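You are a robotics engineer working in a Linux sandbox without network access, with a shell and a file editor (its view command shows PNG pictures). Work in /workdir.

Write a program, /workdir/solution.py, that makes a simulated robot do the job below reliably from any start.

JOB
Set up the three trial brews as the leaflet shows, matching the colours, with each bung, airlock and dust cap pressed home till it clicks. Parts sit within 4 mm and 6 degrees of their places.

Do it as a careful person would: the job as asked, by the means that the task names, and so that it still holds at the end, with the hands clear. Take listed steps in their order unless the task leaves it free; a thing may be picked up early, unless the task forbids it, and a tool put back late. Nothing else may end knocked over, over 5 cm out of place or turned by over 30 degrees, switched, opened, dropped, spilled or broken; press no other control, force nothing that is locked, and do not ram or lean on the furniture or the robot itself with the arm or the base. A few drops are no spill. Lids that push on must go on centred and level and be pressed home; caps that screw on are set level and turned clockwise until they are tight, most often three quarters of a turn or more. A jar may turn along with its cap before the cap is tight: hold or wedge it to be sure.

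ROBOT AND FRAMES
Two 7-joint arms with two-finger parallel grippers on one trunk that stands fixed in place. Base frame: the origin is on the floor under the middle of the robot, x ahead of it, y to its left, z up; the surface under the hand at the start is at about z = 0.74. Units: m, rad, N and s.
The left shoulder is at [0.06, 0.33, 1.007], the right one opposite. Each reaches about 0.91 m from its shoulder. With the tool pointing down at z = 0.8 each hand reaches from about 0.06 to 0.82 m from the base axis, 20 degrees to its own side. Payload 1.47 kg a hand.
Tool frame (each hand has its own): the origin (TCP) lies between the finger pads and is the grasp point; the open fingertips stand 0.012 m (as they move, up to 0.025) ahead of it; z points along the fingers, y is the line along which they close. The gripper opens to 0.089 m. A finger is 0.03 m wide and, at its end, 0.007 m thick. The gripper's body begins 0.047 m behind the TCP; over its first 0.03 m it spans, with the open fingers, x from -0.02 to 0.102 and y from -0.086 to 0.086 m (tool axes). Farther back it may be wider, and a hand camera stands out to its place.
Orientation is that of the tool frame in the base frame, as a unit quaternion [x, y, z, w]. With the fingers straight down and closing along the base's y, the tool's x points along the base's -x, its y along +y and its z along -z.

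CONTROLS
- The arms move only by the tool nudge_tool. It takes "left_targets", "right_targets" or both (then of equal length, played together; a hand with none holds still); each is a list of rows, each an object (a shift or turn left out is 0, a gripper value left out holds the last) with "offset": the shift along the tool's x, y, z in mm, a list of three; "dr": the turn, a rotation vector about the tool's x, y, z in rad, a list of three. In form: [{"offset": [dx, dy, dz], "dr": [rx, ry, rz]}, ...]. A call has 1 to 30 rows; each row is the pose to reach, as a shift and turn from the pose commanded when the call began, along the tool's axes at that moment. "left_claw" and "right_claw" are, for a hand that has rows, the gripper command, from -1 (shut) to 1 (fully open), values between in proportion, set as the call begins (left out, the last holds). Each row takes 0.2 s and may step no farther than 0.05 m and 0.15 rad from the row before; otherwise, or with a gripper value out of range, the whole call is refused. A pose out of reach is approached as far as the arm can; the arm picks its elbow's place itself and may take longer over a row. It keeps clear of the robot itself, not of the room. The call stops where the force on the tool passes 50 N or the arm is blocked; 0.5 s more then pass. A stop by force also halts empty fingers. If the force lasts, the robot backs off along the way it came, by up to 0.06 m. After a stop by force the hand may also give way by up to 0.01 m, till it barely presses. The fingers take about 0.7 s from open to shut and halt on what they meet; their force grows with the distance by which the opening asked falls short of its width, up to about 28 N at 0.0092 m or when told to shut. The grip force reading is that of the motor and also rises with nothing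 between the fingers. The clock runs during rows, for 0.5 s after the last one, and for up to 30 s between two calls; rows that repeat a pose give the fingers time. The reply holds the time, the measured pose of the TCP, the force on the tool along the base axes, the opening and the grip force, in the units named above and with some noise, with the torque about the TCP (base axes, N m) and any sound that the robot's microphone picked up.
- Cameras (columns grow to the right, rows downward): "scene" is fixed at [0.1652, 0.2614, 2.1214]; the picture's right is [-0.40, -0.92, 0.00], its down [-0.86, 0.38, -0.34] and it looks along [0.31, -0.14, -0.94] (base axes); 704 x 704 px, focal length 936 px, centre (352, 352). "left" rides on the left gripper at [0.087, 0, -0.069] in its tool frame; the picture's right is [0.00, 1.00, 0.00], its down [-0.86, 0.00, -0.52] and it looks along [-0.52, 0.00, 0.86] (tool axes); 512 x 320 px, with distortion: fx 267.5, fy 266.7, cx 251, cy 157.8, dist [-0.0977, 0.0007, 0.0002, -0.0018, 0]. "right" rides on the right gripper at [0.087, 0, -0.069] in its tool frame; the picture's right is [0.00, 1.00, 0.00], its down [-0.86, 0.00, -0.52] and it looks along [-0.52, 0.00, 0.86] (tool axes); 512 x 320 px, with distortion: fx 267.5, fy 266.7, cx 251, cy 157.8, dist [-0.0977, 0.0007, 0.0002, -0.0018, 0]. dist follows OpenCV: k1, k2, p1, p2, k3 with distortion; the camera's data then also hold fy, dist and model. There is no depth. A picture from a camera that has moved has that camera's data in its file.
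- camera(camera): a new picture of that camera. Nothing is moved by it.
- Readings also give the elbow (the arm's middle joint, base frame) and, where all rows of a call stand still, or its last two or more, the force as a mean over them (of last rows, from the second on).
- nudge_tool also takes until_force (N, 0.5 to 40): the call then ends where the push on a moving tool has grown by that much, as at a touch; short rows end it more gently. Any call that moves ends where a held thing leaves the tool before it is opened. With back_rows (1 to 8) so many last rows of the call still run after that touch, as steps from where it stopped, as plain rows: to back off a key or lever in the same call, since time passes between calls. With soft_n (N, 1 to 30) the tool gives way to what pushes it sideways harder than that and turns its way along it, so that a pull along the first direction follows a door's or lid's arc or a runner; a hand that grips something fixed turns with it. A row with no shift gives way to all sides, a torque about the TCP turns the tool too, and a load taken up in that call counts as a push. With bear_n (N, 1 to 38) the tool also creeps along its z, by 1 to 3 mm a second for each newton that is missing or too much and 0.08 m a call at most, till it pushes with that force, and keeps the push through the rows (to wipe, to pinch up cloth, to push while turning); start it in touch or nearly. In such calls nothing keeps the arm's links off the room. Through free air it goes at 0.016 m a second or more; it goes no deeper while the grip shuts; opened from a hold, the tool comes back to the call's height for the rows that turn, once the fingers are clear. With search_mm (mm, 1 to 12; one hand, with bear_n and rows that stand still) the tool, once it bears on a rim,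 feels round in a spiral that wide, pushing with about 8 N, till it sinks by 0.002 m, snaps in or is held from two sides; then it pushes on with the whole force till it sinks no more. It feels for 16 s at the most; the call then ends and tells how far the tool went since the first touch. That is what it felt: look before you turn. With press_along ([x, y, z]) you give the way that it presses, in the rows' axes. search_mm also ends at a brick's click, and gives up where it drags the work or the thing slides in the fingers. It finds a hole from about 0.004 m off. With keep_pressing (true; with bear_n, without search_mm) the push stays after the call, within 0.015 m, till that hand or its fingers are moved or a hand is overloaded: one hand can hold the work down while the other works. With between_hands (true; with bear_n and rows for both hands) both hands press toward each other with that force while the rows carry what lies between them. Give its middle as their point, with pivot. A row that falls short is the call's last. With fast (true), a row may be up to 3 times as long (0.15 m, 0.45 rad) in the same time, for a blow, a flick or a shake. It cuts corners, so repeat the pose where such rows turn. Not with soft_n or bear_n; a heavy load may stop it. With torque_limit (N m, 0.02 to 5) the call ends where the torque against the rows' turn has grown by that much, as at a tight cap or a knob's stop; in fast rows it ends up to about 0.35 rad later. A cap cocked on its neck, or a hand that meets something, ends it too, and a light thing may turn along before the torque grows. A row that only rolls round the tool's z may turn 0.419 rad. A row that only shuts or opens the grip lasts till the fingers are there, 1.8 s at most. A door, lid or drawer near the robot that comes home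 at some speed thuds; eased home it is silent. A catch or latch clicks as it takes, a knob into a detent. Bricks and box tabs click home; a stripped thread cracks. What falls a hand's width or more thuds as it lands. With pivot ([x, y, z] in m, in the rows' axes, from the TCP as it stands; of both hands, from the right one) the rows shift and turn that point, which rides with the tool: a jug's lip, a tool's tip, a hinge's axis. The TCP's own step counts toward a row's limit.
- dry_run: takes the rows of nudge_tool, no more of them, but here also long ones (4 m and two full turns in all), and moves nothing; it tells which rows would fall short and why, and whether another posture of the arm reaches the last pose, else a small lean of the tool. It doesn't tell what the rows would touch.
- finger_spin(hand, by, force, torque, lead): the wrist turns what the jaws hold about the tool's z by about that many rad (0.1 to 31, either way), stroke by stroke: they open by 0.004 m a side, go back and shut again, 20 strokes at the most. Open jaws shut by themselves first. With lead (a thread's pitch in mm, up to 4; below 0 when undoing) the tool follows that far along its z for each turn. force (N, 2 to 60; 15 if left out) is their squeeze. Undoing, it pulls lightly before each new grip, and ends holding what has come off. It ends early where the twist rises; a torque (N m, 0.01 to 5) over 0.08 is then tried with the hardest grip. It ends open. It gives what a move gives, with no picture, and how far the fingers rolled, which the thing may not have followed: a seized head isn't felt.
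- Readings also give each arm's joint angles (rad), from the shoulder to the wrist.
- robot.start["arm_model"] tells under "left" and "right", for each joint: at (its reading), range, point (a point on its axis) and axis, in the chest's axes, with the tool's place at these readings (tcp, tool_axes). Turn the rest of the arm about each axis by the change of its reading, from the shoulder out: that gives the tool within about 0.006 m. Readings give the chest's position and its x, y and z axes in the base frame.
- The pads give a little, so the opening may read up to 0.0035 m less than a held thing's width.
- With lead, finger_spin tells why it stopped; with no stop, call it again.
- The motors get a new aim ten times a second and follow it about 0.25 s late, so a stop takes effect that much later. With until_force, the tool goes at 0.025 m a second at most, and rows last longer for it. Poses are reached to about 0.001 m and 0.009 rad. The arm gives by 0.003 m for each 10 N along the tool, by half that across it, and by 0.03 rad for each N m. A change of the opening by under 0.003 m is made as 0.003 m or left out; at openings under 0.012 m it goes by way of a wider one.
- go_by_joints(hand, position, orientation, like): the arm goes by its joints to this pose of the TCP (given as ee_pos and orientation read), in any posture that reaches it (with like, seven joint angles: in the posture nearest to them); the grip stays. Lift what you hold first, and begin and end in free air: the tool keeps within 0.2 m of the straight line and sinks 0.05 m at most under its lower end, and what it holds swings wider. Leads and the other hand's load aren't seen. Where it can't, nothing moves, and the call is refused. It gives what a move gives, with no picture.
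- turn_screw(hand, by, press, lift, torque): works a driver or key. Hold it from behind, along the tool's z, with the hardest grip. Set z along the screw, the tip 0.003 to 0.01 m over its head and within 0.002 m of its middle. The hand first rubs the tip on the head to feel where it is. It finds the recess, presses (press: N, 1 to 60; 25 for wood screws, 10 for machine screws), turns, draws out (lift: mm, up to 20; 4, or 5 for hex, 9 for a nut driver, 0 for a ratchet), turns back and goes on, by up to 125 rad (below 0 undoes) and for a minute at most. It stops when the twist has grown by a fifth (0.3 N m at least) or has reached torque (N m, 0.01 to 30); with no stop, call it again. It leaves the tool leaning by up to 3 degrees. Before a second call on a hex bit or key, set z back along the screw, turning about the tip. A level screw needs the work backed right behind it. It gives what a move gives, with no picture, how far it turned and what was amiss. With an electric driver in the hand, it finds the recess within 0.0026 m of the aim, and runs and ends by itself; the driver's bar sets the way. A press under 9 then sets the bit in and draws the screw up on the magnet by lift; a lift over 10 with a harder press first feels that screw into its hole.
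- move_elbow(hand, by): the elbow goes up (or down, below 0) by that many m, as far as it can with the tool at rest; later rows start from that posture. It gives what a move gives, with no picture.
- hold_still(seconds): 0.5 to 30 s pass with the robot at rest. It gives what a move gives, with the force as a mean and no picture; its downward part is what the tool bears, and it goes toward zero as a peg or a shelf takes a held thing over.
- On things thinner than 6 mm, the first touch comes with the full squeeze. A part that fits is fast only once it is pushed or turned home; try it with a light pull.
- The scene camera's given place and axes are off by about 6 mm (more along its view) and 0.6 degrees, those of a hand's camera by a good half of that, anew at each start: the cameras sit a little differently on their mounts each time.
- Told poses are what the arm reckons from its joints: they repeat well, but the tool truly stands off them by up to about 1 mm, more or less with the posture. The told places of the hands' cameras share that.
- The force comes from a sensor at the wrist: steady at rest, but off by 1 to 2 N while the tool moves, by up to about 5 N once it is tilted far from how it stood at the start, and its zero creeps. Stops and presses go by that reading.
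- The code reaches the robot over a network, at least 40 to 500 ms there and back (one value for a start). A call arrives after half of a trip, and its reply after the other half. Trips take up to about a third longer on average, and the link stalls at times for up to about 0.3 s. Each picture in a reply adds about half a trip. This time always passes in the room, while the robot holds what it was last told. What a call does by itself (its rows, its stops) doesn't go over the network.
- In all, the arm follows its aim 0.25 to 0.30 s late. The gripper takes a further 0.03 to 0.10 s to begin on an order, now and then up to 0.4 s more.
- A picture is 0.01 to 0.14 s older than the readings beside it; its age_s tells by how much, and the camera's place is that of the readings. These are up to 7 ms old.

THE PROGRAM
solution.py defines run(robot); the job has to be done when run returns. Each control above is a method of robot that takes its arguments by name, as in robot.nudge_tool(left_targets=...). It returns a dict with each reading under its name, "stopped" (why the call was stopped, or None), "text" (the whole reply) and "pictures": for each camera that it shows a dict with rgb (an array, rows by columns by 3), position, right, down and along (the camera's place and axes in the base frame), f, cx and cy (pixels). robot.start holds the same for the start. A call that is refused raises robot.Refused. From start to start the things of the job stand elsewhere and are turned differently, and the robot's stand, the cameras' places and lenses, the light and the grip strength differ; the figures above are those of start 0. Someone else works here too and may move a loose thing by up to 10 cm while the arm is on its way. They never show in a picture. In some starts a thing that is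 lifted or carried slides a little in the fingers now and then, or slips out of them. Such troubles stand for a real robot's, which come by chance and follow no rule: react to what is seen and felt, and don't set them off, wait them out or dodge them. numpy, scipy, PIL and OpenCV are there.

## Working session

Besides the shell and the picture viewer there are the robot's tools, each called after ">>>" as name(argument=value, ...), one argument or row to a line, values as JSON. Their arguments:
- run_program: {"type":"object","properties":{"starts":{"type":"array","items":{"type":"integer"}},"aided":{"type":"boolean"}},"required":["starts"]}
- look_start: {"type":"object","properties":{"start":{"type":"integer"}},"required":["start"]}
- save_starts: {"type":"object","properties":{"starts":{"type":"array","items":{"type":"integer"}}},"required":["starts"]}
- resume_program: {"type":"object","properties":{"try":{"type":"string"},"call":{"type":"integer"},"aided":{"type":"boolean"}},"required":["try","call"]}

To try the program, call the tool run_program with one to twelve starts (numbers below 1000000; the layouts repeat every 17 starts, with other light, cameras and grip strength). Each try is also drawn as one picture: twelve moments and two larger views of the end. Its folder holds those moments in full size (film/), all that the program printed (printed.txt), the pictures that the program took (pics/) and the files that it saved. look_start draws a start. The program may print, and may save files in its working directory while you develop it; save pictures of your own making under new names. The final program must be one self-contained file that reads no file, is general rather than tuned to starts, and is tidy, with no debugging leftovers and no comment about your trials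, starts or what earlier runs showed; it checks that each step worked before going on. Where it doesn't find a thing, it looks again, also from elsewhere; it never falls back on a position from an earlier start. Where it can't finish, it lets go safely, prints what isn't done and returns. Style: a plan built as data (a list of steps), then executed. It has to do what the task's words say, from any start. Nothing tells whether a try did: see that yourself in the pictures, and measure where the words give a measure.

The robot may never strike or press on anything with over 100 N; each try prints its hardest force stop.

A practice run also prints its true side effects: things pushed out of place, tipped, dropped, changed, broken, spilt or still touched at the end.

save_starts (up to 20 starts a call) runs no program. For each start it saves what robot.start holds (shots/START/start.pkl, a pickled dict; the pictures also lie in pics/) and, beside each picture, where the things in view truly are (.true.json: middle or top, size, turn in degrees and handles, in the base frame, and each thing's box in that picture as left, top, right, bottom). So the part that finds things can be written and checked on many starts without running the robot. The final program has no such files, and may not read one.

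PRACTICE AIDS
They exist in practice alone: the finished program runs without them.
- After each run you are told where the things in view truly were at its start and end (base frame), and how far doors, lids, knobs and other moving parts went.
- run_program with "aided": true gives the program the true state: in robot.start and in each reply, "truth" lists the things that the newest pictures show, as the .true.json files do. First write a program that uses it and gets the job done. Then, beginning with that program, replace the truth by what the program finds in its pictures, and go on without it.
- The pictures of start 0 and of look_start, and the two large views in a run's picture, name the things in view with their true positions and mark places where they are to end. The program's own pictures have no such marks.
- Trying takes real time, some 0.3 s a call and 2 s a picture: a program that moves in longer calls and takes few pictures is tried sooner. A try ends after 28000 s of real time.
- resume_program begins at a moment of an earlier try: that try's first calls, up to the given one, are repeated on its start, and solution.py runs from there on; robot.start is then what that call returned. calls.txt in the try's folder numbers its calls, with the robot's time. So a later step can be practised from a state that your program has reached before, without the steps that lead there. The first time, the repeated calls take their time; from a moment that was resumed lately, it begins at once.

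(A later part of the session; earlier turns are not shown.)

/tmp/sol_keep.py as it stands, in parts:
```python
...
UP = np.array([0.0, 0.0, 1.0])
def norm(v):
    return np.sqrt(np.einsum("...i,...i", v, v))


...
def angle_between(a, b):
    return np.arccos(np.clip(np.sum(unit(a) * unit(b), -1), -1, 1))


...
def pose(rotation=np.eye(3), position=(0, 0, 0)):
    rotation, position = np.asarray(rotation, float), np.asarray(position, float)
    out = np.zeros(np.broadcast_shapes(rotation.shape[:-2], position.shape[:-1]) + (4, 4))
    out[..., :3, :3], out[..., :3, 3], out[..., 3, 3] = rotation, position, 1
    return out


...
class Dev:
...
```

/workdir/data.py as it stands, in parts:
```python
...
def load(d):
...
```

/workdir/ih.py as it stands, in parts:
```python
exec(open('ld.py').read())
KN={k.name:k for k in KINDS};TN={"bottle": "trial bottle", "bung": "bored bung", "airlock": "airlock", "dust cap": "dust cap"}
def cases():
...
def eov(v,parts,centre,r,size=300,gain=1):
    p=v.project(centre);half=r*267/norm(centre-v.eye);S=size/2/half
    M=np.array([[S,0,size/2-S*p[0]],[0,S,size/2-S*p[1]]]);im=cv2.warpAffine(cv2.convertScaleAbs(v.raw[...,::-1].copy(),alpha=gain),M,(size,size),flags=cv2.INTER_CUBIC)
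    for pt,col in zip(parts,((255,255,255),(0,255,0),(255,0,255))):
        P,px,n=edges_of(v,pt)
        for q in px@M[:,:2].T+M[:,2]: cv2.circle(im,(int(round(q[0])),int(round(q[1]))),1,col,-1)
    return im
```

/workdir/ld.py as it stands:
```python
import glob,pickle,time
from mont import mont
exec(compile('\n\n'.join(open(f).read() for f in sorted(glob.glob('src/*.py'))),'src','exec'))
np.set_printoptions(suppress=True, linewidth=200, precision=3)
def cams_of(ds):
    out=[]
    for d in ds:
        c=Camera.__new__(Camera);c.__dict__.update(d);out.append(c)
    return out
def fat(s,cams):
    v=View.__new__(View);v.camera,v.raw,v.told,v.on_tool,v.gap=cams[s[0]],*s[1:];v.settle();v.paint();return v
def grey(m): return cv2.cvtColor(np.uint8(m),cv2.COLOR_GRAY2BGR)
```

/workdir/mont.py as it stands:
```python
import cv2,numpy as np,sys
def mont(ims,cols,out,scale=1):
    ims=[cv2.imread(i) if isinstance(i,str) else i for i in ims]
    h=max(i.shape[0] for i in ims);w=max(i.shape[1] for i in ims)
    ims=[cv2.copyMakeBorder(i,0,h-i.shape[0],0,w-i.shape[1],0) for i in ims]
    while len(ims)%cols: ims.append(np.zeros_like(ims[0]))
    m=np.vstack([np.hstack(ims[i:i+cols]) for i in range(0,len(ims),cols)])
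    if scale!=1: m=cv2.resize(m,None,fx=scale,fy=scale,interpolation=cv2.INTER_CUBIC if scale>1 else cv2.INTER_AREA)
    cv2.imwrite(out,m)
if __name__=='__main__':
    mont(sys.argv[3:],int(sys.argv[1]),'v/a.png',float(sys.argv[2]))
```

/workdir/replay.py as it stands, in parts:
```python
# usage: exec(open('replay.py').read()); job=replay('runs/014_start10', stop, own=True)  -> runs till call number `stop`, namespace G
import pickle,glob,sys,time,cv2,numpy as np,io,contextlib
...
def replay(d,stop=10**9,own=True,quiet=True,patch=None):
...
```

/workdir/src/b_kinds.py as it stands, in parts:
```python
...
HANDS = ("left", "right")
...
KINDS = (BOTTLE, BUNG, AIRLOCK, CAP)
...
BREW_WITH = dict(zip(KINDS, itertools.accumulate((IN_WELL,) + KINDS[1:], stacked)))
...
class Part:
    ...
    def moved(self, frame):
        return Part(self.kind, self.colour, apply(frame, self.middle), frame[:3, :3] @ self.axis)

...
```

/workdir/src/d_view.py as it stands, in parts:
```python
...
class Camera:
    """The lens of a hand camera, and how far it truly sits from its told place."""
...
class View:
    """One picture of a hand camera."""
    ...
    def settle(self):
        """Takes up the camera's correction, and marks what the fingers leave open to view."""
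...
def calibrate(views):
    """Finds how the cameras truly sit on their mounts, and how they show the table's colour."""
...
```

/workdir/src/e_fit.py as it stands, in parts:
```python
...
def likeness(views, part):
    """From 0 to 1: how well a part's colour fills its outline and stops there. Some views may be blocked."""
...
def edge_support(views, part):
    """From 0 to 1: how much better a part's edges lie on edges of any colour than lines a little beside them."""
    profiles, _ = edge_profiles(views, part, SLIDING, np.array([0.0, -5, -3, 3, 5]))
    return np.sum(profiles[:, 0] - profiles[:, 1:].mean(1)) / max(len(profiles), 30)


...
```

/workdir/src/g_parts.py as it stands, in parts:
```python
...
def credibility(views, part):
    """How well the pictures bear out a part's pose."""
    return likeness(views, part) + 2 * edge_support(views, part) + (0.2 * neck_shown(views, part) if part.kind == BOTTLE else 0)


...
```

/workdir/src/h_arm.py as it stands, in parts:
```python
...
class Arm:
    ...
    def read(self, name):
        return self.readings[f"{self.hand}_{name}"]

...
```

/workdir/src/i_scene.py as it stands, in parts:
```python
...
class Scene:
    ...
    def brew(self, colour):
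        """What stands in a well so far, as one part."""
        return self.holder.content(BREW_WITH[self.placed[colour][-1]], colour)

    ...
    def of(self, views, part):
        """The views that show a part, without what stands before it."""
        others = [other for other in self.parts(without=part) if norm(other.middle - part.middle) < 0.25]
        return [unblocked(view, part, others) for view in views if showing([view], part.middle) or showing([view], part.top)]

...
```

```bash
cd /workdir && cat src/d_view.py src/f_find.py
```

```text
# ----------------------------------------------------------------------------------------------
# Hand cameras
# ----------------------------------------------------------------------------------------------
RAY_NOISE = 0.0011                                                  # rad, of a feature in a picture


class Camera:
    """The lens of a hand camera, and how far it truly sits from its told place."""

    def __init__(self, picture, tool):
        self.focal = np.array([picture["f"], picture.get("fy", picture["f"])])
        self.middle = np.array([picture["cx"], picture["cy"]])
        self.dist = np.array(picture.get("dist", np.zeros(5)), float)
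        self.shape = picture["rgb"].shape[:2]
        self.on_tool = np.linalg.inv(tool) @ self.told(picture)
        self.error = np.zeros(6)
        self.table_colour = np.array([125.0, 133.0, 100.0])
        self.sights = self.sight(np.indices(self.shape)[::-1].reshape(2, -1).T).reshape(*self.shape, 3)

    @staticmethod
    def told(picture):
        axes = np.array([picture["right"], picture["down"], picture["along"]]).T
        return pose(Rotation.from_matrix(axes).as_matrix(), picture["position"])

    def correction(self):
        return pose(turn(self.error[3:]), self.error[:3])

    def sight(self, pixels):
        """The directions of pixels, in the camera's frame."""
        matrix = np.array([[self.focal[0], 0, self.middle[0]], [0, self.focal[1], self.middle[1]], [0, 0, 1]])
        flat = cv2.undistortPointsIter(np.array(pixels, float).reshape(-1, 1, 2), matrix, self.dist, None, None,
                                       (cv2.TERM_CRITERIA_COUNT, 20, 0))[:, 0]
        return unit(np.c_[flat, np.ones(len(flat))])

    def pixels(self, points):
        """The pixels of points in the camera's frame; far off the picture where they are out of view."""
        depth = np.maximum(points[..., 2], 1e-6)
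        x, y = points[..., 0] / depth, points[..., 1] / depth
        r2 = np.minimum(x * x + y * y, 2.2)
        k1, k2, p1, p2, k3 = self.dist
        radial = 1 + r2 * (k1 + r2 * (k2 + r2 * k3))
        x, y = np.clip(x, -3, 3), np.clip(y, -3, 3)
        bent = np.stack([x * radial + 2 * p1 * x * y + p2 * (r2 + 2 * x * x),
                         y * radial + p1 * (r2 + 2 * y * y) + 2 * p2 * x * y], -1)
        return bent * self.focal + self.middle


def sample(image, pixels):
    """Interpolated values of a picture; zero outside it."""
    flat = pixels.reshape(-1, 2).astype(np.float32)
    rows = np.vstack([flat, np.zeros((-len(flat) % 1024, 2), np.float32)]).reshape(-1, 1024, 2)
    if not len(flat):
        return np.zeros(pixels.shape[:-1] + image.shape[2:], np.float32)
    values = cv2.remap(image, rows, None, cv2.INTER_LINEAR).reshape(-1, *image.shape[2:])
    return values[:len(flat)].reshape(pixels.shape[:-1] + image.shape[2:])


def fingertip(gap):
    """How far the fingertips stand ahead of the TCP at an opening."""
    return np.sqrt(0.055 ** 2 - (gap / 2 - 0.009) ** 2) - 0.0299


def finger_boxes(gap):
    """Both fingers as boxes (low corner, high corner) in the tool frame: ends, shanks and links."""
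    tip, face = fingertip(gap), gap / 2
    one = [((-0.016, face, tip - 0.007), (0.016, face + 0.007, tip)),
           ((-0.015, face, tip - 0.042), (0.015, face + 0.013, tip - 0.008)),
           ((-0.015, face, tip - 0.060), (0.015, face + 0.026, tip - 0.042)),
           ((-0.009, face + 0.015, tip - 0.085), (0.009, face + 0.043, tip - 0.056))]
    return one + [((a[0], -b[1], a[2]), (b[0], -a[1], b[2])) for a, b in one]


class View:
    """One picture of a hand camera."""

    def __init__(self, camera, picture, tool, gap):
        self.camera, self.gap, self.raw = camera, gap, picture["rgb"]
        self.told = Camera.told(picture)
        self.on_tool = np.linalg.inv(tool) @ self.told
        self.settle()

    def settle(self):
        """Takes up the camera's correction, and marks what the fingers leave open to view."""
        self.frame, self.tool = self.told @ self.camera.correction(), self.told @ np.linalg.inv(self.camera.on_tool)
        self.eye = self.frame[:3, 3]
        hidden = np.zeros(self.camera.shape, np.uint8)
        for low, high in finger_boxes(self.gap):
            if high[2] > -0.04:
                corners = grid(*zip(np.maximum(low, [-1, -1, -0.05]), high))
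                outline = cv2.convexHull(self.project(apply(self.tool, corners)).round().astype(np.int32))
                cv2.fillConvexPoly(hidden, outline, 1)
        self.open = 1 - cv2.dilate(hidden, np.ones((7, 7), np.uint8)).astype(np.float32)

    def paint(self):
        """Makes maps of the colours that matter and of the edges, with the light's cast and brightness taken out."""
        rgb = cv2.GaussianBlur(self.raw.astype(np.float32), (0, 0), 0.6)
        rgb *= np.array([0.9, 1.0, 0.72], np.float32) / self.camera.table_colour.astype(np.float32)
        light = rgb.sum(2)
        r, g, b = np.moveaxis((rgb + 0.02) / (light[..., None] + 0.06), 2, 0)
        lit = ramp(light, 0.3, 0.55)
        maps = {"red": ramp(r - 2 * g + b, 0.07, 0.21) * lit,
                "yellow": ramp(g - b, 0.16, 0.27) * ramp(r - g, -0.04, 0.04) * lit,
                "blue": ramp(b - r, -0.06, 0.16) * ramp(light, 0.2, 0.4),
                "glass": ramp(g - r, 0.045, 0.085) * ramp(b - g, 0.0, -0.03),
                "green": ramp(r - 2 * g + b, -0.09, -0.12) * ramp(r - g, 0.01, -0.01) * lit,
                "white": ramp(r - 2 * g + b, -0.115, -0.085) * ramp(np.abs(r - g - 0.01), 0.05, 0.035)
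                * ramp(light, 1.2, 1.8)}
        brown = ramp(r - g, 0.04, 0.09) * ramp(g - b, 0.02, 0.05) * (1 - maps["red"]) * (1 - maps["yellow"])
        maps["wood"] = brown * ramp(light, 1.5, 2.0) * ramp(g - b, 0.08, 0.11)
        maps["dark wood"] = brown - maps["wood"]
        plum = np.maximum(ramp(g - b - 0.55 * (r - g), 0.025, 0.0), 0.6 * ramp(g - b, 0.12, 0.09) * ramp(light, 1.4, 1.1))
        maps["red bottle"] = ramp(r - g, 0.17, 0.29) * ramp(light, 0.7, 1.0) * ramp(g - b, 0.01, 0.04)
        maps["yellow bottle"] = maps["yellow"]
        maps["blue bottle"] = np.maximum(maps["blue"], plum * ramp(r - g, 0.0, 0.04) * ramp(light, 1.7, 1.3) * lit)
        maps.update({f"{colour} brew": np.maximum(maps[colour], maps[f"{colour} bottle"]) for colour in COLOURS})
        self.maps = {name: (255 * values).astype(np.uint8) for name, values in maps.items()}
        down, right = np.gradient(np.log(cv2.GaussianBlur(rgb, (0, 0), 0.5) + 0.15), axis=(0, 1))
        tensor = np.stack([(right * right).sum(2), (right * down).sum(2), (down * down).sum(2)], -1)
        strength = np.sqrt(tensor[..., 0] + tensor[..., 2])[..., None] + 1e-6
        self.edges = (10000 * tensor / (strength * (strength + 0.08))).astype(np.int16)     # xx, xy, yy

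    def map(self, name):
        return self.maps[name] / np.float32(255)

    def project(self, points):
        return self.camera.pixels((points - self.eye) @ self.frame[:3, :3])

    def rays(self, pixels):
        return self.camera.sight(pixels) @ self.frame[:3, :3].T


def matched_rays(views):
    """Features seen in two views, as (first view, second view, directions in each)."""
    sift, matcher, found = cv2.SIFT_create(900, contrastThreshold=0.012), cv2.BFMatcher(), []
    for view in views:
        grey = cv2.cvtColor(view.raw, cv2.COLOR_RGB2GRAY)
        grey = cv2.convertScaleAbs(cv2.GaussianBlur(grey, (0, 0), 0.5), alpha=120 / max(np.median(grey), 20))
        clear = cv2.erode(view.open.astype(np.uint8), np.ones((21, 21), np.uint8))
        keys, described = sift.detectAndCompute(grey, clear)
        pixels = np.array([key.pt for key in keys]).reshape(-1, 2) - 0.25
        found.append((pixels, described))
    pairs = []
    for i, j in itertools.combinations(range(len(views)), 2):
        if min(len(found[i][0]), len(found[j][0])) < 2 or norm(views[i].eye - views[j].eye) < 0.03:
            continue
        good = [(a.queryIdx, a.trainIdx) for a, b in matcher.knnMatch(found[i][1], found[j][1], k=2)
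                if a.distance < 0.78 * b.distance]
        if not good:
            continue
        one, two = (views[k].camera.sight(found[k][0][index]) for k, index in zip((i, j), np.array(good).T))
        points, miss = meeting(views[i].frame, one, views[j].frame, two)
        near = (np.abs(miss) < 0.04) & (points[:, 2] > 0.6) & (points[:, 2] < 1.05) & (norm(points[:, :2]) < 1.3)
        if near.sum() >= 4:
            pairs.append((i, j, one[near], two[near]))
    return pairs


def meeting(frame_one, one, frame_two, two):
    """Where pairs of rays meet, and by what angle they miss each other."""
    one, two = one @ frame_one[:3, :3].T, two @ frame_two[:3, :3].T
    base = frame_two[:3, 3] - frame_one[:3, 3]
    across = np.cross(one, two)
    reach = np.sum(np.cross(base, two) * across, 1) / np.maximum(np.sum(across * across, 1), 1e-9)
    miss = across @ base / np.sqrt(norm(np.cross(base, one)) ** 2 + norm(np.cross(base, two)) ** 2)
    return frame_one[:3, 3] + one * reach[:, None], miss


def calibrate(views):
    """Finds how the cameras truly sit on their mounts, and how they show the table's colour."""
    pairs, cameras = matched_rays(views), list({id(view.camera): view.camera for view in views}.values())
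    owner = [cameras.index(view.camera) for view in views]
    doubt = np.r_[np.tile([0.004] * 3 + [0.006] * 3, len(cameras)), np.tile([0.0004] * 3 + [0.0008] * 3, len(views))]
    spread = np.kron(np.c_[np.eye(len(cameras))[owner], np.eye(len(views))], np.eye(6))
    errors, probes = np.zeros(len(doubt)), np.vstack([np.zeros(6), 1e-6 * np.eye(6)])
    for scale in (20, 8, 4, 2, 1.5, 1.5):
        frames = [view.told @ pose(turn(error[3:] + probes[:, 3:]), error[:3] + probes[:, :3])
                  for view, error in zip(views, (spread @ errors).reshape(-1, 6))]
        normal, pull = np.zeros((len(spread), len(spread))), np.zeros(len(spread))
        for i, j, one, two in pairs:
            _, miss = meeting(frames[i][0], one, frames[j][0], two)
            slopes = np.array([meeting(frame, one, frames[j][0], two)[1] for frame in frames[i][1:]]
                              + [meeting(frames[i][0], one, frame, two)[1] for frame in frames[j][1:]])
            slopes, miss = (slopes - miss) / 1e-6 / RAY_NOISE, miss / RAY_NOISE
            weight = 1 / (1 + (miss / scale) ** 2) ** 2
            own = np.r_[6 * i:6 * i + 6, 6 * j:6 * j + 6]
            normal[np.ix_(own, own)] += (slopes * weight) @ slopes.T
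            pull[own] += slopes @ (weight * miss)
        errors -= np.linalg.solve(spread.T @ normal @ spread + np.diag(doubt ** -2.0),
                                  spread.T @ pull + errors / doubt ** 2)
    for camera, error in zip(cameras, errors.reshape(-1, 6)):
        camera.error = error
        own = [view for view in views if view.camera is camera]
        mounts = np.array([view.on_tool for view in own])
        camera.on_tool = pose(Rotation.from_matrix(mounts[:, :3, :3]).mean().as_matrix(), mounts[:, :3, 3].mean(0))
        pixels = np.concatenate([view.raw[view.open > 0][::7] for view in own]).astype(float)
        red, green, blue = pixels.T
        camera.table_colour = np.median(pixels[(green > 0.95 * red) & (green > 1.15 * blue) & (green > 60)], 0)
    for view in views:
        view.settle()
        view.paint()


# ----------------------------------------------------------------------------------------------
# Finding things on the table
# ----------------------------------------------------------------------------------------------
CELL = 0.005
FLOOR_PLAN = np.stack(np.meshgrid(np.arange(0.15, 1.2, CELL), np.arange(-0.95, 0.85, CELL), [0.0], indexing="ij"), -1)[:, :, 0]
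LEAFLET_SHEET = pose(turn((0, -np.radians(60), 0)), (0.081, 0, 0.132))     # from the middle of its foot


def seen_at(views, name, points):
    """For each view and point: the value of a map there, and whether the point is in sight."""
    pixels = [view.project(points) for view in views]
    return (np.array([sample(view.map(name), at) for view, at in zip(views, pixels)]),
            np.array([sample(view.open, at) for view, at in zip(views, pixels)]) > 0.9)


def showing(views, point, most=6):
    """The nearest views that have a point in sight."""
    found = [view for view in views if sample(view.open, view.project(point)[None])[0] > 0.9]
    return sorted(found, key=lambda view: norm(view.eye - point))[:most]


def votes(views, name, points, least=1):
    """How well the views agree that a map's colour is at some points; at least so many have to see them."""
    values, seen = seen_at(views, name, points)
    return np.sum(values * seen, 0) / np.maximum(seen.sum(0), least)


def peaks(values, width, count, least):
    """The indices of the highest local peaks."""
    found = np.argwhere((values == ndimage.maximum_filter(values, width)) & (values > least))
    return [tuple(index) for index in sorted(found, key=lambda index: -values[tuple(index)])[:count]]


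def border(length, width):
    """Points along the edge of a rectangle."""
    steps = np.linspace(-0.5, 0.5, 16)
    return np.vstack([grid(steps, (-0.5, 0.5), [0]), grid((-0.5, 0.5), steps, [0])]) * (length, width, 0)


def find_sheet(views, name, size, face, spots):
    """The (x, y, yaw) of a rectangle of some colour, near the best of some spots, and how clearly it shows."""
    def contrast(tried, band):
        inside, outside = (votes(views, name, apply(level(tried) @ face, border(*(np.array(size) + 2 * by))), 2)
                           for by in (-band, band))
        return inside.mean(1) - outside.mean(1)

    spot, step = spots[contrast(spots, 0.02).argmax()], 0.016
    while step > 0.0004:
        near = spot + step * grid((0, -1, 1), (0, -1, 1), (0, -7, 7))
        best = contrast(near, max(step, 0.003)).argmax()
        spot, step = near[best], step if best else step / 2
    return spot, contrast(spot[None], 0.008)[0]


def find_flat(views, name, sizes, height, within, count):
    """Flat rectangles of some colour, the clearest first, each as (spot, size, clearness)."""
    shown = ndimage.gaussian_filter(votes(views, name, FLOOR_PLAN + height * UP, 2) * within, 0.05 / CELL)
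    found = []
    for index in peaks(shown, int(0.15 / CELL), count, 0.15):
        spots = FLOOR_PLAN[index] + grid((-0.02, 0, 0.02), (-0.02, 0, 0.02), circle(24)[:12])
        tried = [(*find_sheet(views, name, size, pose(position=height * UP), spots), size) for size in sizes]
        found.append(max(tried, key=lambda sheet: sheet[1]))
    return [(spot, size, score) for spot, score, size in sorted(found, key=lambda sheet: -sheet[1])]


def find_table(views):
    """The cells of the floor plan that the table covers."""
    green = ndimage.binary_opening(votes(views, "green", FLOOR_PLAN + TABLE * UP, 2) > 0.7, np.ones((7, 7)))
    labels, _ = ndimage.label(green)
    if not labels.any():
        raise Trouble("the table is not in sight")
    cells = FLOOR_PLAN[labels == np.bincount(labels[green]).argmax()]
    low, high = np.percentile(cells, [0.3, 99.7], axis=0)
    return np.all((FLOOR_PLAN >= low) & (FLOOR_PLAN <= high), -1)


def find_leaflet(views):
    spots = grid(np.arange(0.55, 1.05, 0.02), np.arange(-0.6, 0.5, 0.03), [0])
    spot, score = find_sheet(views, "white", (0.305, 0.42), shifted(LEAFLET_SHEET, TABLE * UP), spots)
    sheet = level(spot, TABLE) @ LEAFLET_SHEET
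    return [Box.between((-0.156, -0.212, -0.2), (0.156, 0.212, 0), sheet)] if score > 0.15 else []


def find_boards(views, table):
    """The boards, and the rack: its dark side shows along one edge of one of them."""
    boards, racks = [], []
    for spot, size, score in find_flat(views, "wood", ((0.22, 0.22), (0.22, 0.2), (0.2, 0.22)), BOARD_TOP, table, 2):
        if score < 0.3:
            continue
        boards.append(Box.between((-size[0] / 2, -size[1] / 2, 0), (size[0] / 2, size[1] / 2, 0.01), level(spot, TABLE)))
        for frame in level(spot + circle(4)[:, None] * UP, TABLE) if size[0] == size[1] else ():
            side, top = (votes(views, "wood", apply(frame, grid(np.linspace(-0.09, 0.09, 19), [y], [z]))).mean()
                         for y, z in ((0.055, 0.016), (0.075, 0.032)))
            racks.append((top - side, Box.between((-0.1, 0.055, 0), (0.1, 0.095, 0.032), frame)))
    return boards + [rack for _, rack in sorted(racks, key=lambda rack: -rack[0])[:1]]


def find_cloth(views, table, known):
    """Boxes round whatever else covers much of the table, such as a cloth."""
    cells = FLOOR_PLAN + 0.76 * UP
    green, seen = seen_at(views, "green", cells)
    covered = table & (np.sum(green * seen, 0) < 0.2 * seen.sum(0)) & (clearance(known, cells[:, :, None]) > 0.03)
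    labels, _ = ndimage.label(covered)
    found = []
    for label in np.unique(labels[ndimage.binary_erosion(covered, np.ones((17, 17)))]):
        middle, size, angle = cv2.minAreaRect(np.float32(cells[labels == label][:, :2]))
        if max(size) < 0.4:
            found.append(Box(level((*middle, np.radians(angle)), TABLE), np.r_[np.array(size) / 2, 0.06]))
    return found


def masked(view, parts):
    """A copy of a view without what some parts cover."""
    view = copy.copy(view)
    view.open = view.open.copy()
    for part in parts:
        where, distance = drawn(view, part, part.kind.solid)
        view.open[where] *= distance > 0.002
    return view


def unblocked(view, part, others):
    """A copy of a view without those of some other parts that stand before a part."""
    return masked(view, [other for other in others
                         if norm((other.middle - view.eye)[:2]) < norm((part.middle - view.eye)[:2])])


def align_holder(views, holder, filled):
    """The holder moved onto its dots and onto the bottles in its filled wells; None unless two of these are seen."""
    bottles = [holder.content(IN_WELL, colour) for colour in filled]
    normal, pull, count = np.diag([1e-4, 1e-4, 1e-5]), np.zeros(3), 0
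    for expected in [holder.dot(colour) for colour in COLOURS] + bottles:
        near = [unblocked(view, expected, bottles) for view in showing(views, expected.middle)]
        near = [view for view in near if likeness([view], expected) > 0.15]
        mark = fit_outline(near, expected, SLIDING)
        if likeness(near, mark) > 0.55:
            arm, weight = expected.middle - holder.frame[:3, 3], 1 if mark.kind == DOT else 0.02
            slopes = np.array([[1, 0, -arm[1]], [0, 1, arm[0]]])
            normal, pull = normal + weight * slopes.T @ slopes, pull + weight * slopes.T @ (mark.middle - expected.middle)[:2]
            count += 1
    change = level(np.linalg.solve(normal, pull))
    frame = pose(change[:3, :3] @ holder.frame[:3, :3], holder.frame[:3, 3] + change[:3, 3])
    return Holder(frame, holder.colours) if count >= 2 else None


def find_holder(views, table, known, filled):
    """The holder, with the colours of its wells as its dots show them. One that is known is sought round its last place."""
    def scores(spots):
        frames = level(spots, HOLDER_TOP)
        inside, outside = (votes(views, "dark wood", apply(frames, border(0.28 + by, 0.1 + by)[::2]), 2).mean(1)
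                           for by in (-0.02, 0.02))
        dots, labels = (apply(frames, WELLS + offset)[:, :, None] + radius * heading(circle(4))
                        for offset, radius in ((DOT_OFFSET, 0.005), (0.035 * UP, 0.02)))
        shown = {colour: votes(views, colour, dots, 2).mean(2) for colour in COLOURS}
        for colour in filled:
            shown[colour] += votes(views, f"{colour} brew", labels, 2).mean(2)
        return np.array([inside - outside + sum(shown[colour][:, i] for i, colour in enumerate(order)) for order in orders])

    if known:
        shifts, orders = np.arange(-0.14, 0.15, 0.02), [known.colours]
        spots = np.r_[known.frame[:2, 3], np.arctan2(*known.frame[1::-1, 0])] + grid(shifts, shifts, np.arange(-0.9, 1, 0.15))
        spots = spots[np.argsort(-scores(spots)[0])[:6]]
    else:
        orders = list(itertools.permutations(COLOURS))
        spots = [spot + flip * UP for spot, _, _ in find_flat(views, "dark wood", ((0.28, 0.1),), HOLDER_TOP, table, 3)
                 for flip in (0, np.pi)]
    if not len(spots):
        return None
    shifts = np.arange(-0.016, 0.017, 0.004)
    spots = np.concatenate([spot + grid(shifts, shifts, np.arange(-0.08, 0.09, 0.04)) for spot in spots])
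    order, best = divmod(scores(spots).argmax(), len(spots))
    return align_holder(views, Holder(level(spots[best], HOLDER_TOP), orders[order]), filled)
```

```bash
cd /workdir && cat > q10.py <<'EOF'
exec(open('replay.py').read())
import sys
d=sys.argv[1]
INH=[];BR=[]
def patch():
    global fit_in_hand
    inner=fit_in_hand
    def f(view,held):
        r=inner(view,held); INH.append((Dev.n,view,held,r,list(Dev.fresh))); 
        if len(INH)>14: INH.pop(0)
        return r
    fit_in_hand=f
job=replay(d,int(sys.argv[2]),patch=patch)
def slim(v,cams): return (cams.index(v.camera),v.raw,v.told,v.on_tool,v.gap)
cams=[a.camera for a in job.arms]
pickle.dump(([(n,slim(v,cams),(a.kind.name,a.colour,a.middle,a.axis),(b.kind.name,b.colour,b.middle,b.axis),t) for n,v,a,b,t in INH],[c.__dict__ for c in cams]),open(f'v/dump_{d[5:]}.pkl','wb'))
print([x[0] for x in INH])
EOF
ls v/dump_*; time python3 q10.py runs/026_start17 665
```

```text
v/dump_019_start11.pkl
v/dump_019_start2.pkl
v/dump_019_start6.pkl
v/dump_019_start7.pkl
v/dump_019_start8.pkl
v/dump_020_start12.pkl
v/dump_020_start13.pkl
v/dump_020_start14.pkl
v/dump_020_start15.pkl
v/dump_020_start16.pkl
v/dump_020_start9.pkl
[489, 492, 496, 532, 536, 541, 573, 576, 581, 615, 619, 623, 658, 662]
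real	1m28.902s
user	2m7.666s
sys	0m0.707s
```

```bash
cd /workdir && cat > q11.py <<'EOF'
exec(open('ih.py').read())
INH,C=pickle.load(open('v/dump_026_start17.pkl','rb'));cams=cams_of(C)
ims=[]
for n,s,a,b,truth in INH:
    if a[0]!='dust cap' or n<573: continue
    v=fat(s,cams);a,b=(Part(KN[p[0]],*p[1:]) for p in (a,b))
    A,B=a.moved(v.tool),b.moved(v.tool)
    print(n,a.colour,a.middle*1000,a.axis,b.middle*1000,b.axis,edge_support([v],A),edge_support([v],B),likeness([v],A),likeness([v],B))
    if n in(615,619,658): ims+=[eov(v,[],A.middle,0.03,400),eov(v,[A,B],A.middle,0.03,400)]
mont(ims,4,'v/a.png',1.0)
EOF
python3 q11.py
```

```text
573 yellow [-12.625  -0.     23.518] [ 0.5    0.    -0.866] [-12.357   0.694  23.817] [ 0.519 -0.    -0.855] 0.25994888 0.305037 0.8512961417603313 0.8755063195990381
576 yellow [-12.357   0.694  23.817] [ 0.519 -0.    -0.855] [-12.446   0.75   23.719] [ 0.519  0.    -0.855] 0.36152947 0.37389183 0.6255463958117254 0.6264624604230248
581 yellow [-12.446   0.75   23.719] [ 0.519  0.    -0.855] [-12.805   1.303  23.334] [ 0.537  0.    -0.844] 0.26067212 0.30025828 0.5902454024326002 0.595033711033093
615 blue [-12.528   0.     21.464] [ 0.708  0.    -0.707] [-9.533  1.468 17.253] [ 0.848  0.    -0.53 ] 0.20024778 0.38333538 0.5986222771212842 0.5982134438554849
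619 blue [-9.533  1.468 17.253] [ 0.848  0.    -0.53 ] [-9.553  1.44  17.233] [ 0.848 -0.    -0.531] 0.42829436 0.43039563 0.8683976638399721 0.8663359910472479
623 blue [-9.553  1.44  17.233] [ 0.848 -0.    -0.531] [-9.573  1.445 17.209] [ 0.848  0.    -0.531] 0.40961555 0.41034138 0.8412360953554611 0.8412856553036422
658 blue [-9.573  1.445 17.209] [ 0.848  0.    -0.531] [-7.268  1.267 15.161] [ 0.814  0.    -0.581] 0.21157569 0.33958626 0.9353616354602665 0.9132576216340434
662 blue [-7.268  1.267 15.161] [ 0.814  0.    -0.581] [-7.293  1.261 15.132] [ 0.814  0.    -0.581] 0.3330452 0.33642456 0.9039405380080733 0.9031857267439134
```

View /workdir/v/a.png

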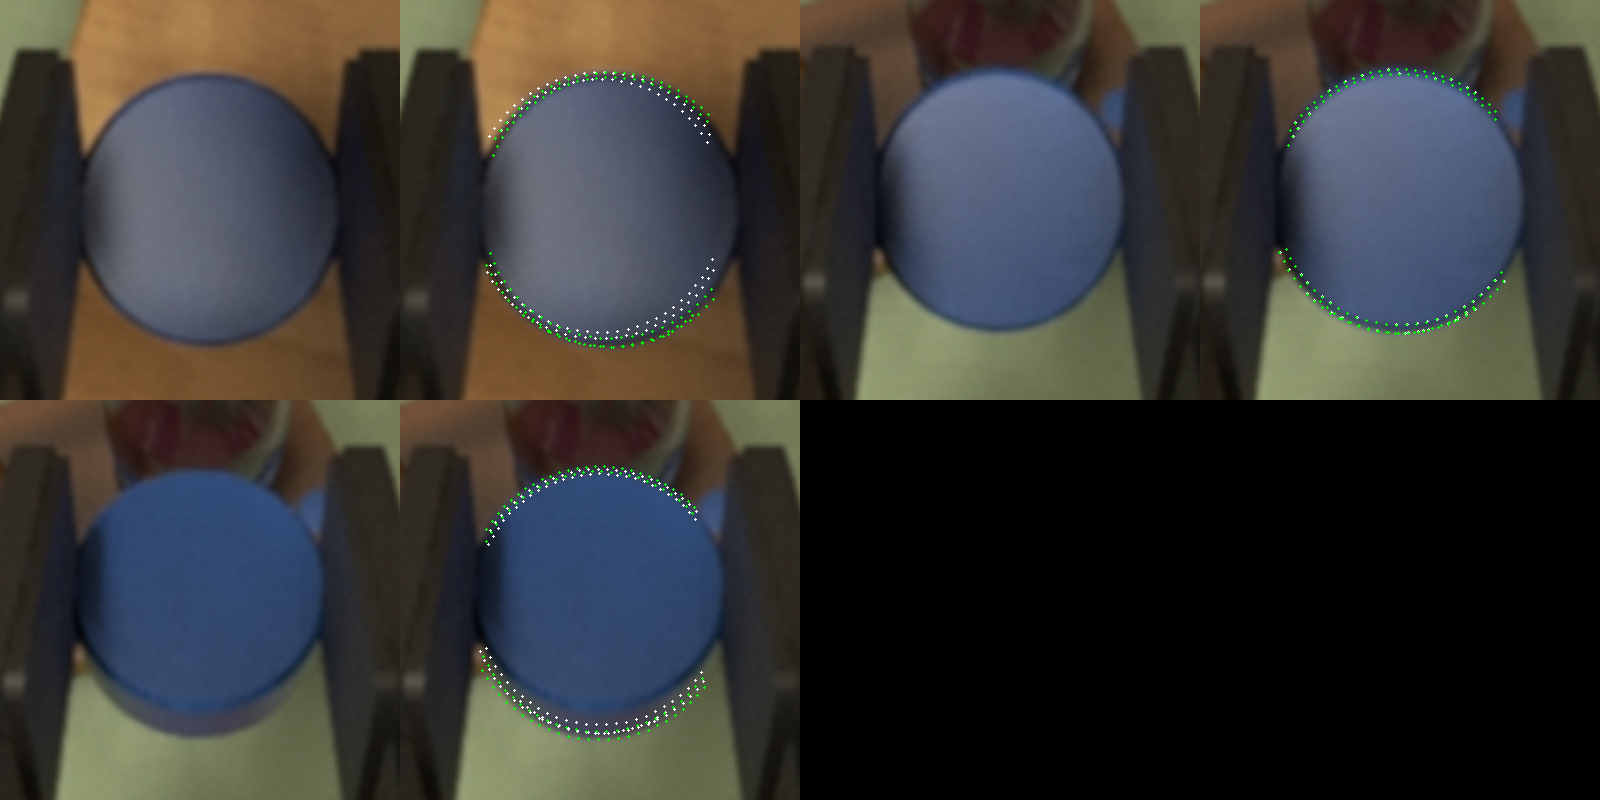

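```bash
cd /workdir && cat > q12.py <<'EOF'
exec(open('replay.py').read())
import sys
d=sys.argv[1]
BR=[];INH=[]
def slim(v): return ([a.camera for a in Dev.job.arms].index(v.camera),v.raw,v.told,v.on_tool,v.gap)
def P(a): return a and (a.kind.name,a.colour,a.middle,a.axis)
def patch():
    global fit_in_hand
    inner=fit_in_hand
    def f(view,held):
        r=inner(view,held); INH.append((Dev.n,slim(view),P(held),P(r),list(Dev.fresh))); return r
    fit_in_hand=f
    fb=Scene.fit_brew
    def g(s,views,brew):
        r=fb(s,views,brew); near=s.of(views,brew)
        BR.append((Dev.n,[(slim(v),np.packbits(v.open>0)) for v in near],list(BREW_WITH.values()).index(brew.kind),P(brew),P(r),[t for ts in Dev.truth.values() for t in ts],list(Dev.fresh))); return r
    Scene.fit_brew=g
job=replay(d,10**9,patch=patch)
C=[a.camera.__dict__ for a in job.arms]
pickle.dump((INH,C),open(f'v/dump_{d[5:]}.pkl','wb'));pickle.dump((BR,C),open(f'v/brew_{d[5:]}.pkl','wb'))
print(d,len(INH),len(BR))
EOF
df -h /workdir | tail -1; du -sh v runs; (for s in 24 17 18 19 22; do OMP_NUM_THREADS=1 python3 q12.py runs/026_start$s; done > v/l1.txt 2>&1 &) ; for s in 23 27 28 29 33; do OMP_NUM_THREADS=1 timeout 560 python3 q12.py runs/026_start$s; done; cat v/l1.txt
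```

```text
/dev/vda        252G  3.6G   78G   5% /
492M	v
1.6G	runs
runs/026_start23 37 13
runs/026_start27 37 12
runs/026_start28 39 13
runs/026_start29 40 13
Still running in the background as job /tmp/bash_jobs.1000/0af4437ce8b3 (pid 8178).
```

```bash
cd /workdir; sleep 45; cat v/l1.txt; cat /tmp/bash_jobs.1000/0af4437ce8b3/stdout /tmp/bash_jobs.1000/0af4437ce8b3/rc 2>&1; ps aux | grep q12 | head; ls -la v/brew_*
```

```text
runs/026_start24 48 18
runs/026_start17 50 16
runs/026_start18 38 12
runs/026_start19 40 14
runs/026_start22 38 13
/dev/vda        252G  3.6G   78G   5% /
492M	v
1.6G	runs
runs/026_start23 37 13
runs/026_start27 37 12
runs/026_start28 39 13
runs/026_start29 40 13
runs/026_start33 38 12
runs/026_start24 48 18
runs/026_start17 50 16
runs/026_start18 38 12
runs/026_start19 40 14
runs/026_start22 38 13
0
agent     8541  0.0  0.0   4320  2684 ?        S    09:22   0:00 grep q12
-rw-r--r-- 1 agent agent 25871854 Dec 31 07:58 v/brew_026_start17.pkl
-rw-r--r-- 1 agent agent 21756960 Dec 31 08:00 v/brew_026_start18.pkl
-rw-r--r-- 1 agent agent 24834332 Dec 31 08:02 v/brew_026_start19.pkl
-rw-r--r-- 1 agent agent 23294139 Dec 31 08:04 v/brew_026_start22.pkl
-rw-r--r-- 1 agent agent 23292945 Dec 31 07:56 v/brew_026_start23.pkl
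-rw-r--r-- 1 agent agent 28952065 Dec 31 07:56 v/brew_026_start24.pkl
-rw-r--r-- 1 agent agent 21753648 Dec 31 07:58 v/brew_026_start27.pkl
-rw-r--r-- 1 agent agent 23293322 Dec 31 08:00 v/brew_026_start28.pkl
-rw-r--r-- 1 agent agent 23293540 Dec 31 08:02 v/brew_026_start29.pkl
-rw-r--r-- 1 agent agent 21754147 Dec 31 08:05 v/brew_026_start33.pkl
```

```bash
cd /workdir && cat > br.py <<'EOF'
exec(open('ih.py').read())
BW=list(BREW_WITH.values())
def brews(only=None):
    for f in sorted(glob.glob('v/brew_*.pkl')):
        if only and only not in f: continue
        BR,C=pickle.load(open(f,'rb'));cams=cams_of(C)
        for n,vs,k,a,b,alltruth,fresh in BR:
            views=[]
            for s,o in vs:
                v=fat(s,cams);v.open=np.unpackbits(o).reshape(v.open.shape).astype(np.float32);v.maps={m:v.maps[m] for m in (a[1]+' brew',)};views.append(v)
            a=Part(BW[k],*a[1:]);b=b and Part(BW[k],*b[1:])
            name=["trial bottle","bored bung","airlock","dust cap"][k]
            ts=[t for t in fresh+alltruth if t['name']==name and norm((a.top-t['centre'])*(1,1,0.2))<0.025]
            yield f[7:-4],n,views,k,a,b,ts[0] if ts else None
def toperr(p,k,t):
    return 1000*(p.top-p.axis*KINDS[k].height/2-t['centre'])
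EOF
cat > q13.py <<'EOF'
exec(open('br.py').read())
for d,n,views,k,a,b,t in brews():
    if t and b:
        e=toperr(b,k,t);e0=toperr(a,k,t)
        if norm(e[:2])>2.2 or b.lean>0.02: print(d,n,len(views),k,b.colour,'prior',e0.round(1),'fit',e.round(1),'lean',round(np.degrees(b.lean),1),t['tilt'],'base',round(np.degrees(angle_between(views[0].eye-b.top,views[-1].eye-b.top))))
    else: print(d,n,'none',t is None,b is None)
EOF
python3 q13.py
```

```text
026_start17 247 2 0 blue prior [1.6 0.8 0.5] fit [-0.4 -3.4  1.3] lean 1.3 0 base 43
026_start17 321 2 0 yellow prior [-1.1 -4.   0.5] fit [-0.8 -3.1  1.6] lean 0.1 0 base 27
026_start17 370 2 0 red prior [-2.3 -2.4  0.5] fit [-0.3 -2.2  1.7] lean 0.2 0 base 32
026_start17 412 2 1 yellow prior [-2.1 -4.  -1. ] fit [-0.1  1.3 -1.9] lean 1.4 1 base 25
026_start17 455 2 1 blue prior [-1.4 -1.9  0. ] fit [-1.2 -1.8  1.5] lean 0.2 0 base 14
026_start17 496 2 1 red prior [-1.5 -1.2  0. ] fit [ 1.1 -2.2  0.6] lean 0.5 1 base 50
026_start17 1050 3 2 yellow prior [ 0.3 -1.7  0. ] fit [ 2.2 -1.2  0.1] lean 0.5 0 base 44
026_start19 448 2 1 red prior [-3.8 -0.2  0. ] fit [-2.7  0.4 -1.7] lean 0.3 0 base 18
026_start19 497 2 1 yellow prior [-2.1 -0.7  0. ] fit [-1.7 -1.6 -1.5] lean 0.6 0 base 11
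026_start24 398 2 1 yellow prior [-0.8 -0.5  0. ] fit [0.5 5.  1.7] lean 2.0 0 base 20
026_start24 437 2 1 yellow prior [-1.8 -0.5  0. ] fit [-0.4  5.5  1.7] lean 2.5 0 base 21
026_start24 511 2 1 yellow prior [-1.8 -0.5  0. ] fit [-0.4  5.5  1.7] lean 2.1 0 base 21
026_start24 590 2 1 yellow prior [-1.8 -1.5  0. ] fit [-0.1  4.9  1.6] lean 2.4 0 base 21
026_start28 499 2 1 yellow prior [2.  0.9 0. ] fit [-0.   0.7  1.6] lean 1.4 0 base 25
026_start29 250 2 0 red prior [0.6 1.5 0.5] fit [-1.2  2.1  1.1] lean 0.4 0 base 87
026_start29 364 2 0 blue prior [-2.5  0.8  0.5] fit [-2.   0.9  0.4] lean 0.1 0 base 68
026_start29 413 2 1 red prior [0.8 1.6 0. ] fit [ 0.6  2.4 -0. ] lean 0.2 1 base 52
026_start33 234 2 0 red prior [ 0.6 -2.2  0.5] fit [ 0.4 -2.2  0.5] lean 0.1 0 base 52
026_start33 372 2 1 red prior [-0.5  0.3  0. ] fit [ 0.6 -2.1  0.7] lean 0.6 0 base 19
```

```bash
cd /workdir && cat > q14.py <<'EOF'
exec(open('br.py').read())
ims=[]
for d,n,views,k,a,b,t in brews('start24'):
    if n in (398,437):
        for v in views: ims+=[eov(v,[a,b],a.middle+0.02*UP,0.075,520,1.3)]
        print(credibility(views,a),credibility(views,b),edge_support(views,a),edge_support(views,b))
mont(ims,2,'v/a.png',1.0)
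EOF
python3 q14.py
```

```text
0.5058081470449414 1.226972144841721 -0.098719075 0.22038123
0.5878027760590554 1.2018354267541782 -0.056604072 0.2118656
```

View /workdir/v/a.png

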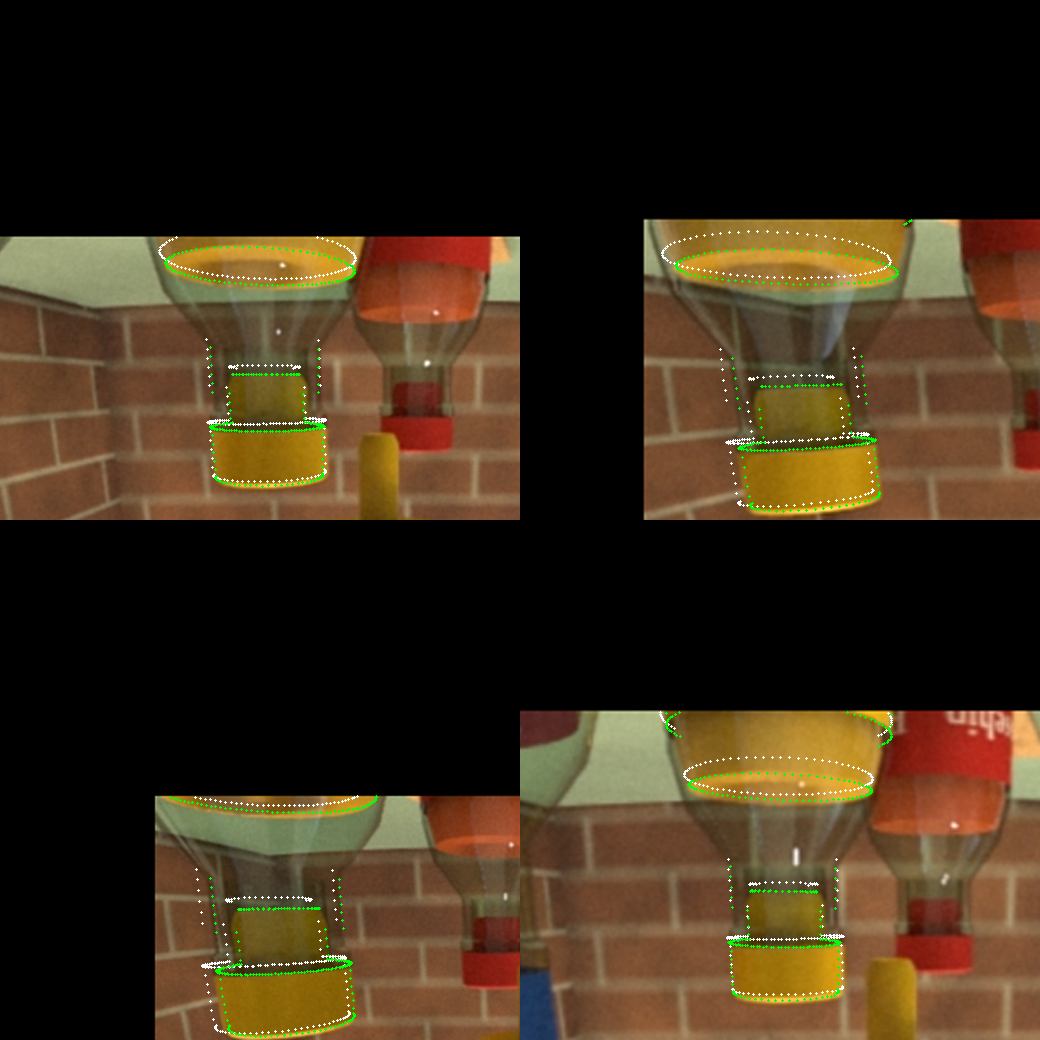

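```bash
cd /workdir && cat > cv_.py <<'EOF'
exec(open('ld.py').read())
def records(d):
    f=open(d+'/rec.pkl','rb');out=[]
    while True:
        try: out.append(pickle.load(f))
        except Exception: return out
def allviews(d):
    rec=records(d);files=sorted(glob.glob(d+'/pics/*.png'),key=lambda f:int(f.split('/')[-1].split('_')[0]))[3:]
    R=dict(rec[0][2]);cams={};views=[];n=0
    def tool(h): return pose(Rotation.from_quat(R[h+'_orientation']).as_matrix(),R[h+'_ee_pos'])
    for h in HANDS:
        p=dict(R['pictures'][h],rgb=cv2.imread(f'{d}/pics/000_{h}.png')[...,::-1].copy());cams[h]=Camera(p,tool(h))
        v=View(cams[h],p,tool(h),R[h+'_finger_gap']);v.n=0;v.hand=h;v.truth=R.get('truth');views.append(v)
    for nm,k,r in rec[1:]:
        if isinstance(r,str): continue
        n+=1;R.update(r)
        for h,p in r['pictures'].items():
            p=dict(p,rgb=cv2.imread(files.pop(0))[...,::-1].copy())
            v=View(cams[h],p,tool(h),min(max(R[h+'_finger_gap'],0),0.089));v.n=n;v.hand=h;v.truth=r.get('truth');views.append(v)
    return cams,views
EOF
cat > q15.py <<'EOF'
exec(open('cv_.py').read())
import sys
View.paint=lambda s:None
for s in sys.argv[1:]:
    cams,views=allviews('runs/026_start'+s)
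    for count in (12,30,50,75):
        for c in cams.values(): c.error=np.zeros(6)
        for v in views: v.settle()
        t=time.time();calibrate(views[:count])
        print(s,count,sum(v.hand=='left' for v in views[:count]),[np.round(1000*c.error,1).tolist() for c in cams.values()],round(time.time()-t),flush=True)
EOF
(OMP_NUM_THREADS=1 python3 q15.py 17 19 29 > v/l1.txt 2>&1 &); OMP_NUM_THREADS=1 timeout 550 python3 q15.py 24 33 28; sleep 5; cat v/l1.txt
```

```text
24 12 6 [[0.5, 1.4, 0.0, 2.3, -3.3, 4.8], [3.9, -1.4, 8.7, 7.9, 4.6, -5.1]] 2
24 30 19 [[-0.5, 0.3, -0.3, 1.0, -2.3, 4.9], [3.7, -1.6, 8.5, 7.5, 4.9, -5.3]] 6
24 50 27 [[-0.3, 0.6, -0.7, 1.0, -2.9, 5.3], [3.4, -1.6, 7.6, 7.2, 4.9, -4.3]] 12
24 75 27 [[-0.4, 0.7, -1.0, 1.1, -3.0, 5.0], [2.7, -1.4, 6.7, 7.9, 5.9, -4.4]] 25
33 12 6 [[2.4, 0.1, -10.7, 3.8, -2.7, 1.7], [3.1, -1.8, 2.7, -1.0, -2.4, -0.7]] 2
33 30 19 [[1.7, -0.3, -9.7, 3.8, -1.4, 2.7], [2.9, -1.9, 3.4, -0.8, -2.3, -0.2]] 5
33 50 27 [[1.6, -0.5, -9.4, 3.3, -1.1, 2.5], [2.4, -1.8, 3.6, -0.4, -1.3, -1.1]] 10
33 75 34 [[1.8, -0.0, -9.5, 4.1, -1.4, 2.6], [2.2, -1.7, 3.4, -0.2, -1.0, -0.8]] 18
28 12 6 [[-0.1, -2.2, 1.4, 5.4, 5.7, -2.4], [-1.3, 0.1, -0.8, 0.0, 6.4, -6.9]] 1
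28 30 19 [[-0.7, -1.7, 2.3, 6.9, 6.4, -1.7], [-1.5, -0.3, -0.9, -0.2, 6.5, -5.9]] 4
28 50 34 [[-0.7, -1.5, 2.0, 7.2, 6.1, -1.0], [-1.6, -0.3, -1.2, 0.1, 6.6, -5.5]] 9
28 75 35 [[-0.8, -1.1, 1.8, 8.2, 6.2, -0.5], [-1.9, -0.4, -1.3, -0.1, 6.7, -5.3]] 18
17 12 6 [[-1.4, 4.7, -5.1, 0.6, 1.1, 1.6], [0.8, -2.2, 2.1, 0.8, -2.2, -0.8]] 1
17 30 14 [[-1.3, 3.3, -3.5, -1.2, 1.8, 3.6], [0.3, -2.7, 3.4, 0.4, -1.7, -0.5]] 5
17 50 27 [[-0.9, 3.7, -3.5, -0.6, 1.5, 3.6], [-0.2, -3.0, 3.4, 0.2, -0.6, 0.1]] 12
17 75 33 [[-1.1, 3.6, -3.8, -1.1, 1.9, 4.0], [-0.1, -2.4, 2.9, 1.0, -1.0, -0.4]] 19
19 12 6 [[1.8, 1.8, 2.8, -1.1, 3.1, 0.2], [2.2, -0.4, 4.9, -7.8, -5.9, 7.3]] 1
19 30 19 [[1.9, 1.2, 3.2, -2.3, 3.1, 0.2], [2.0, -0.3, 5.3, -7.7, -5.6, 7.2]] 5
19 50 39 [[1.7, 0.5, 3.5, -3.4, 3.6, -0.3], [1.9, -0.3, 4.8, -7.2, -5.6, 7.2]] 12
19 75 39 [[1.5, 0.6, 3.4, -3.2, 3.9, -0.7], [1.4, -0.6, 5.1, -6.9, -4.6, 6.5]] 19
29 12 6 [[2.4, 4.7, 1.6, -2.6, 6.8, 3.9], [3.0, 0.8, 3.0, 0.7, 0.6, -5.2]] 1
29 30 24 [[1.1, 3.8, 3.0, -4.1, 8.4, 4.4], [3.2, 0.5, 4.0, 0.5, 0.5, -4.6]] 5
29 50 37 [[1.1, 3.3, 2.9, -5.3, 8.8, 4.1], [2.7, 0.2, 3.2, -0.3, 0.8, -5.1]] 10
29 75 48 [[1.0, 3.4, 2.9, -5.3, 8.7, 4.1], [2.7, -0.3, 2.5, -0.5, 0.8, -4.7]] 18
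```

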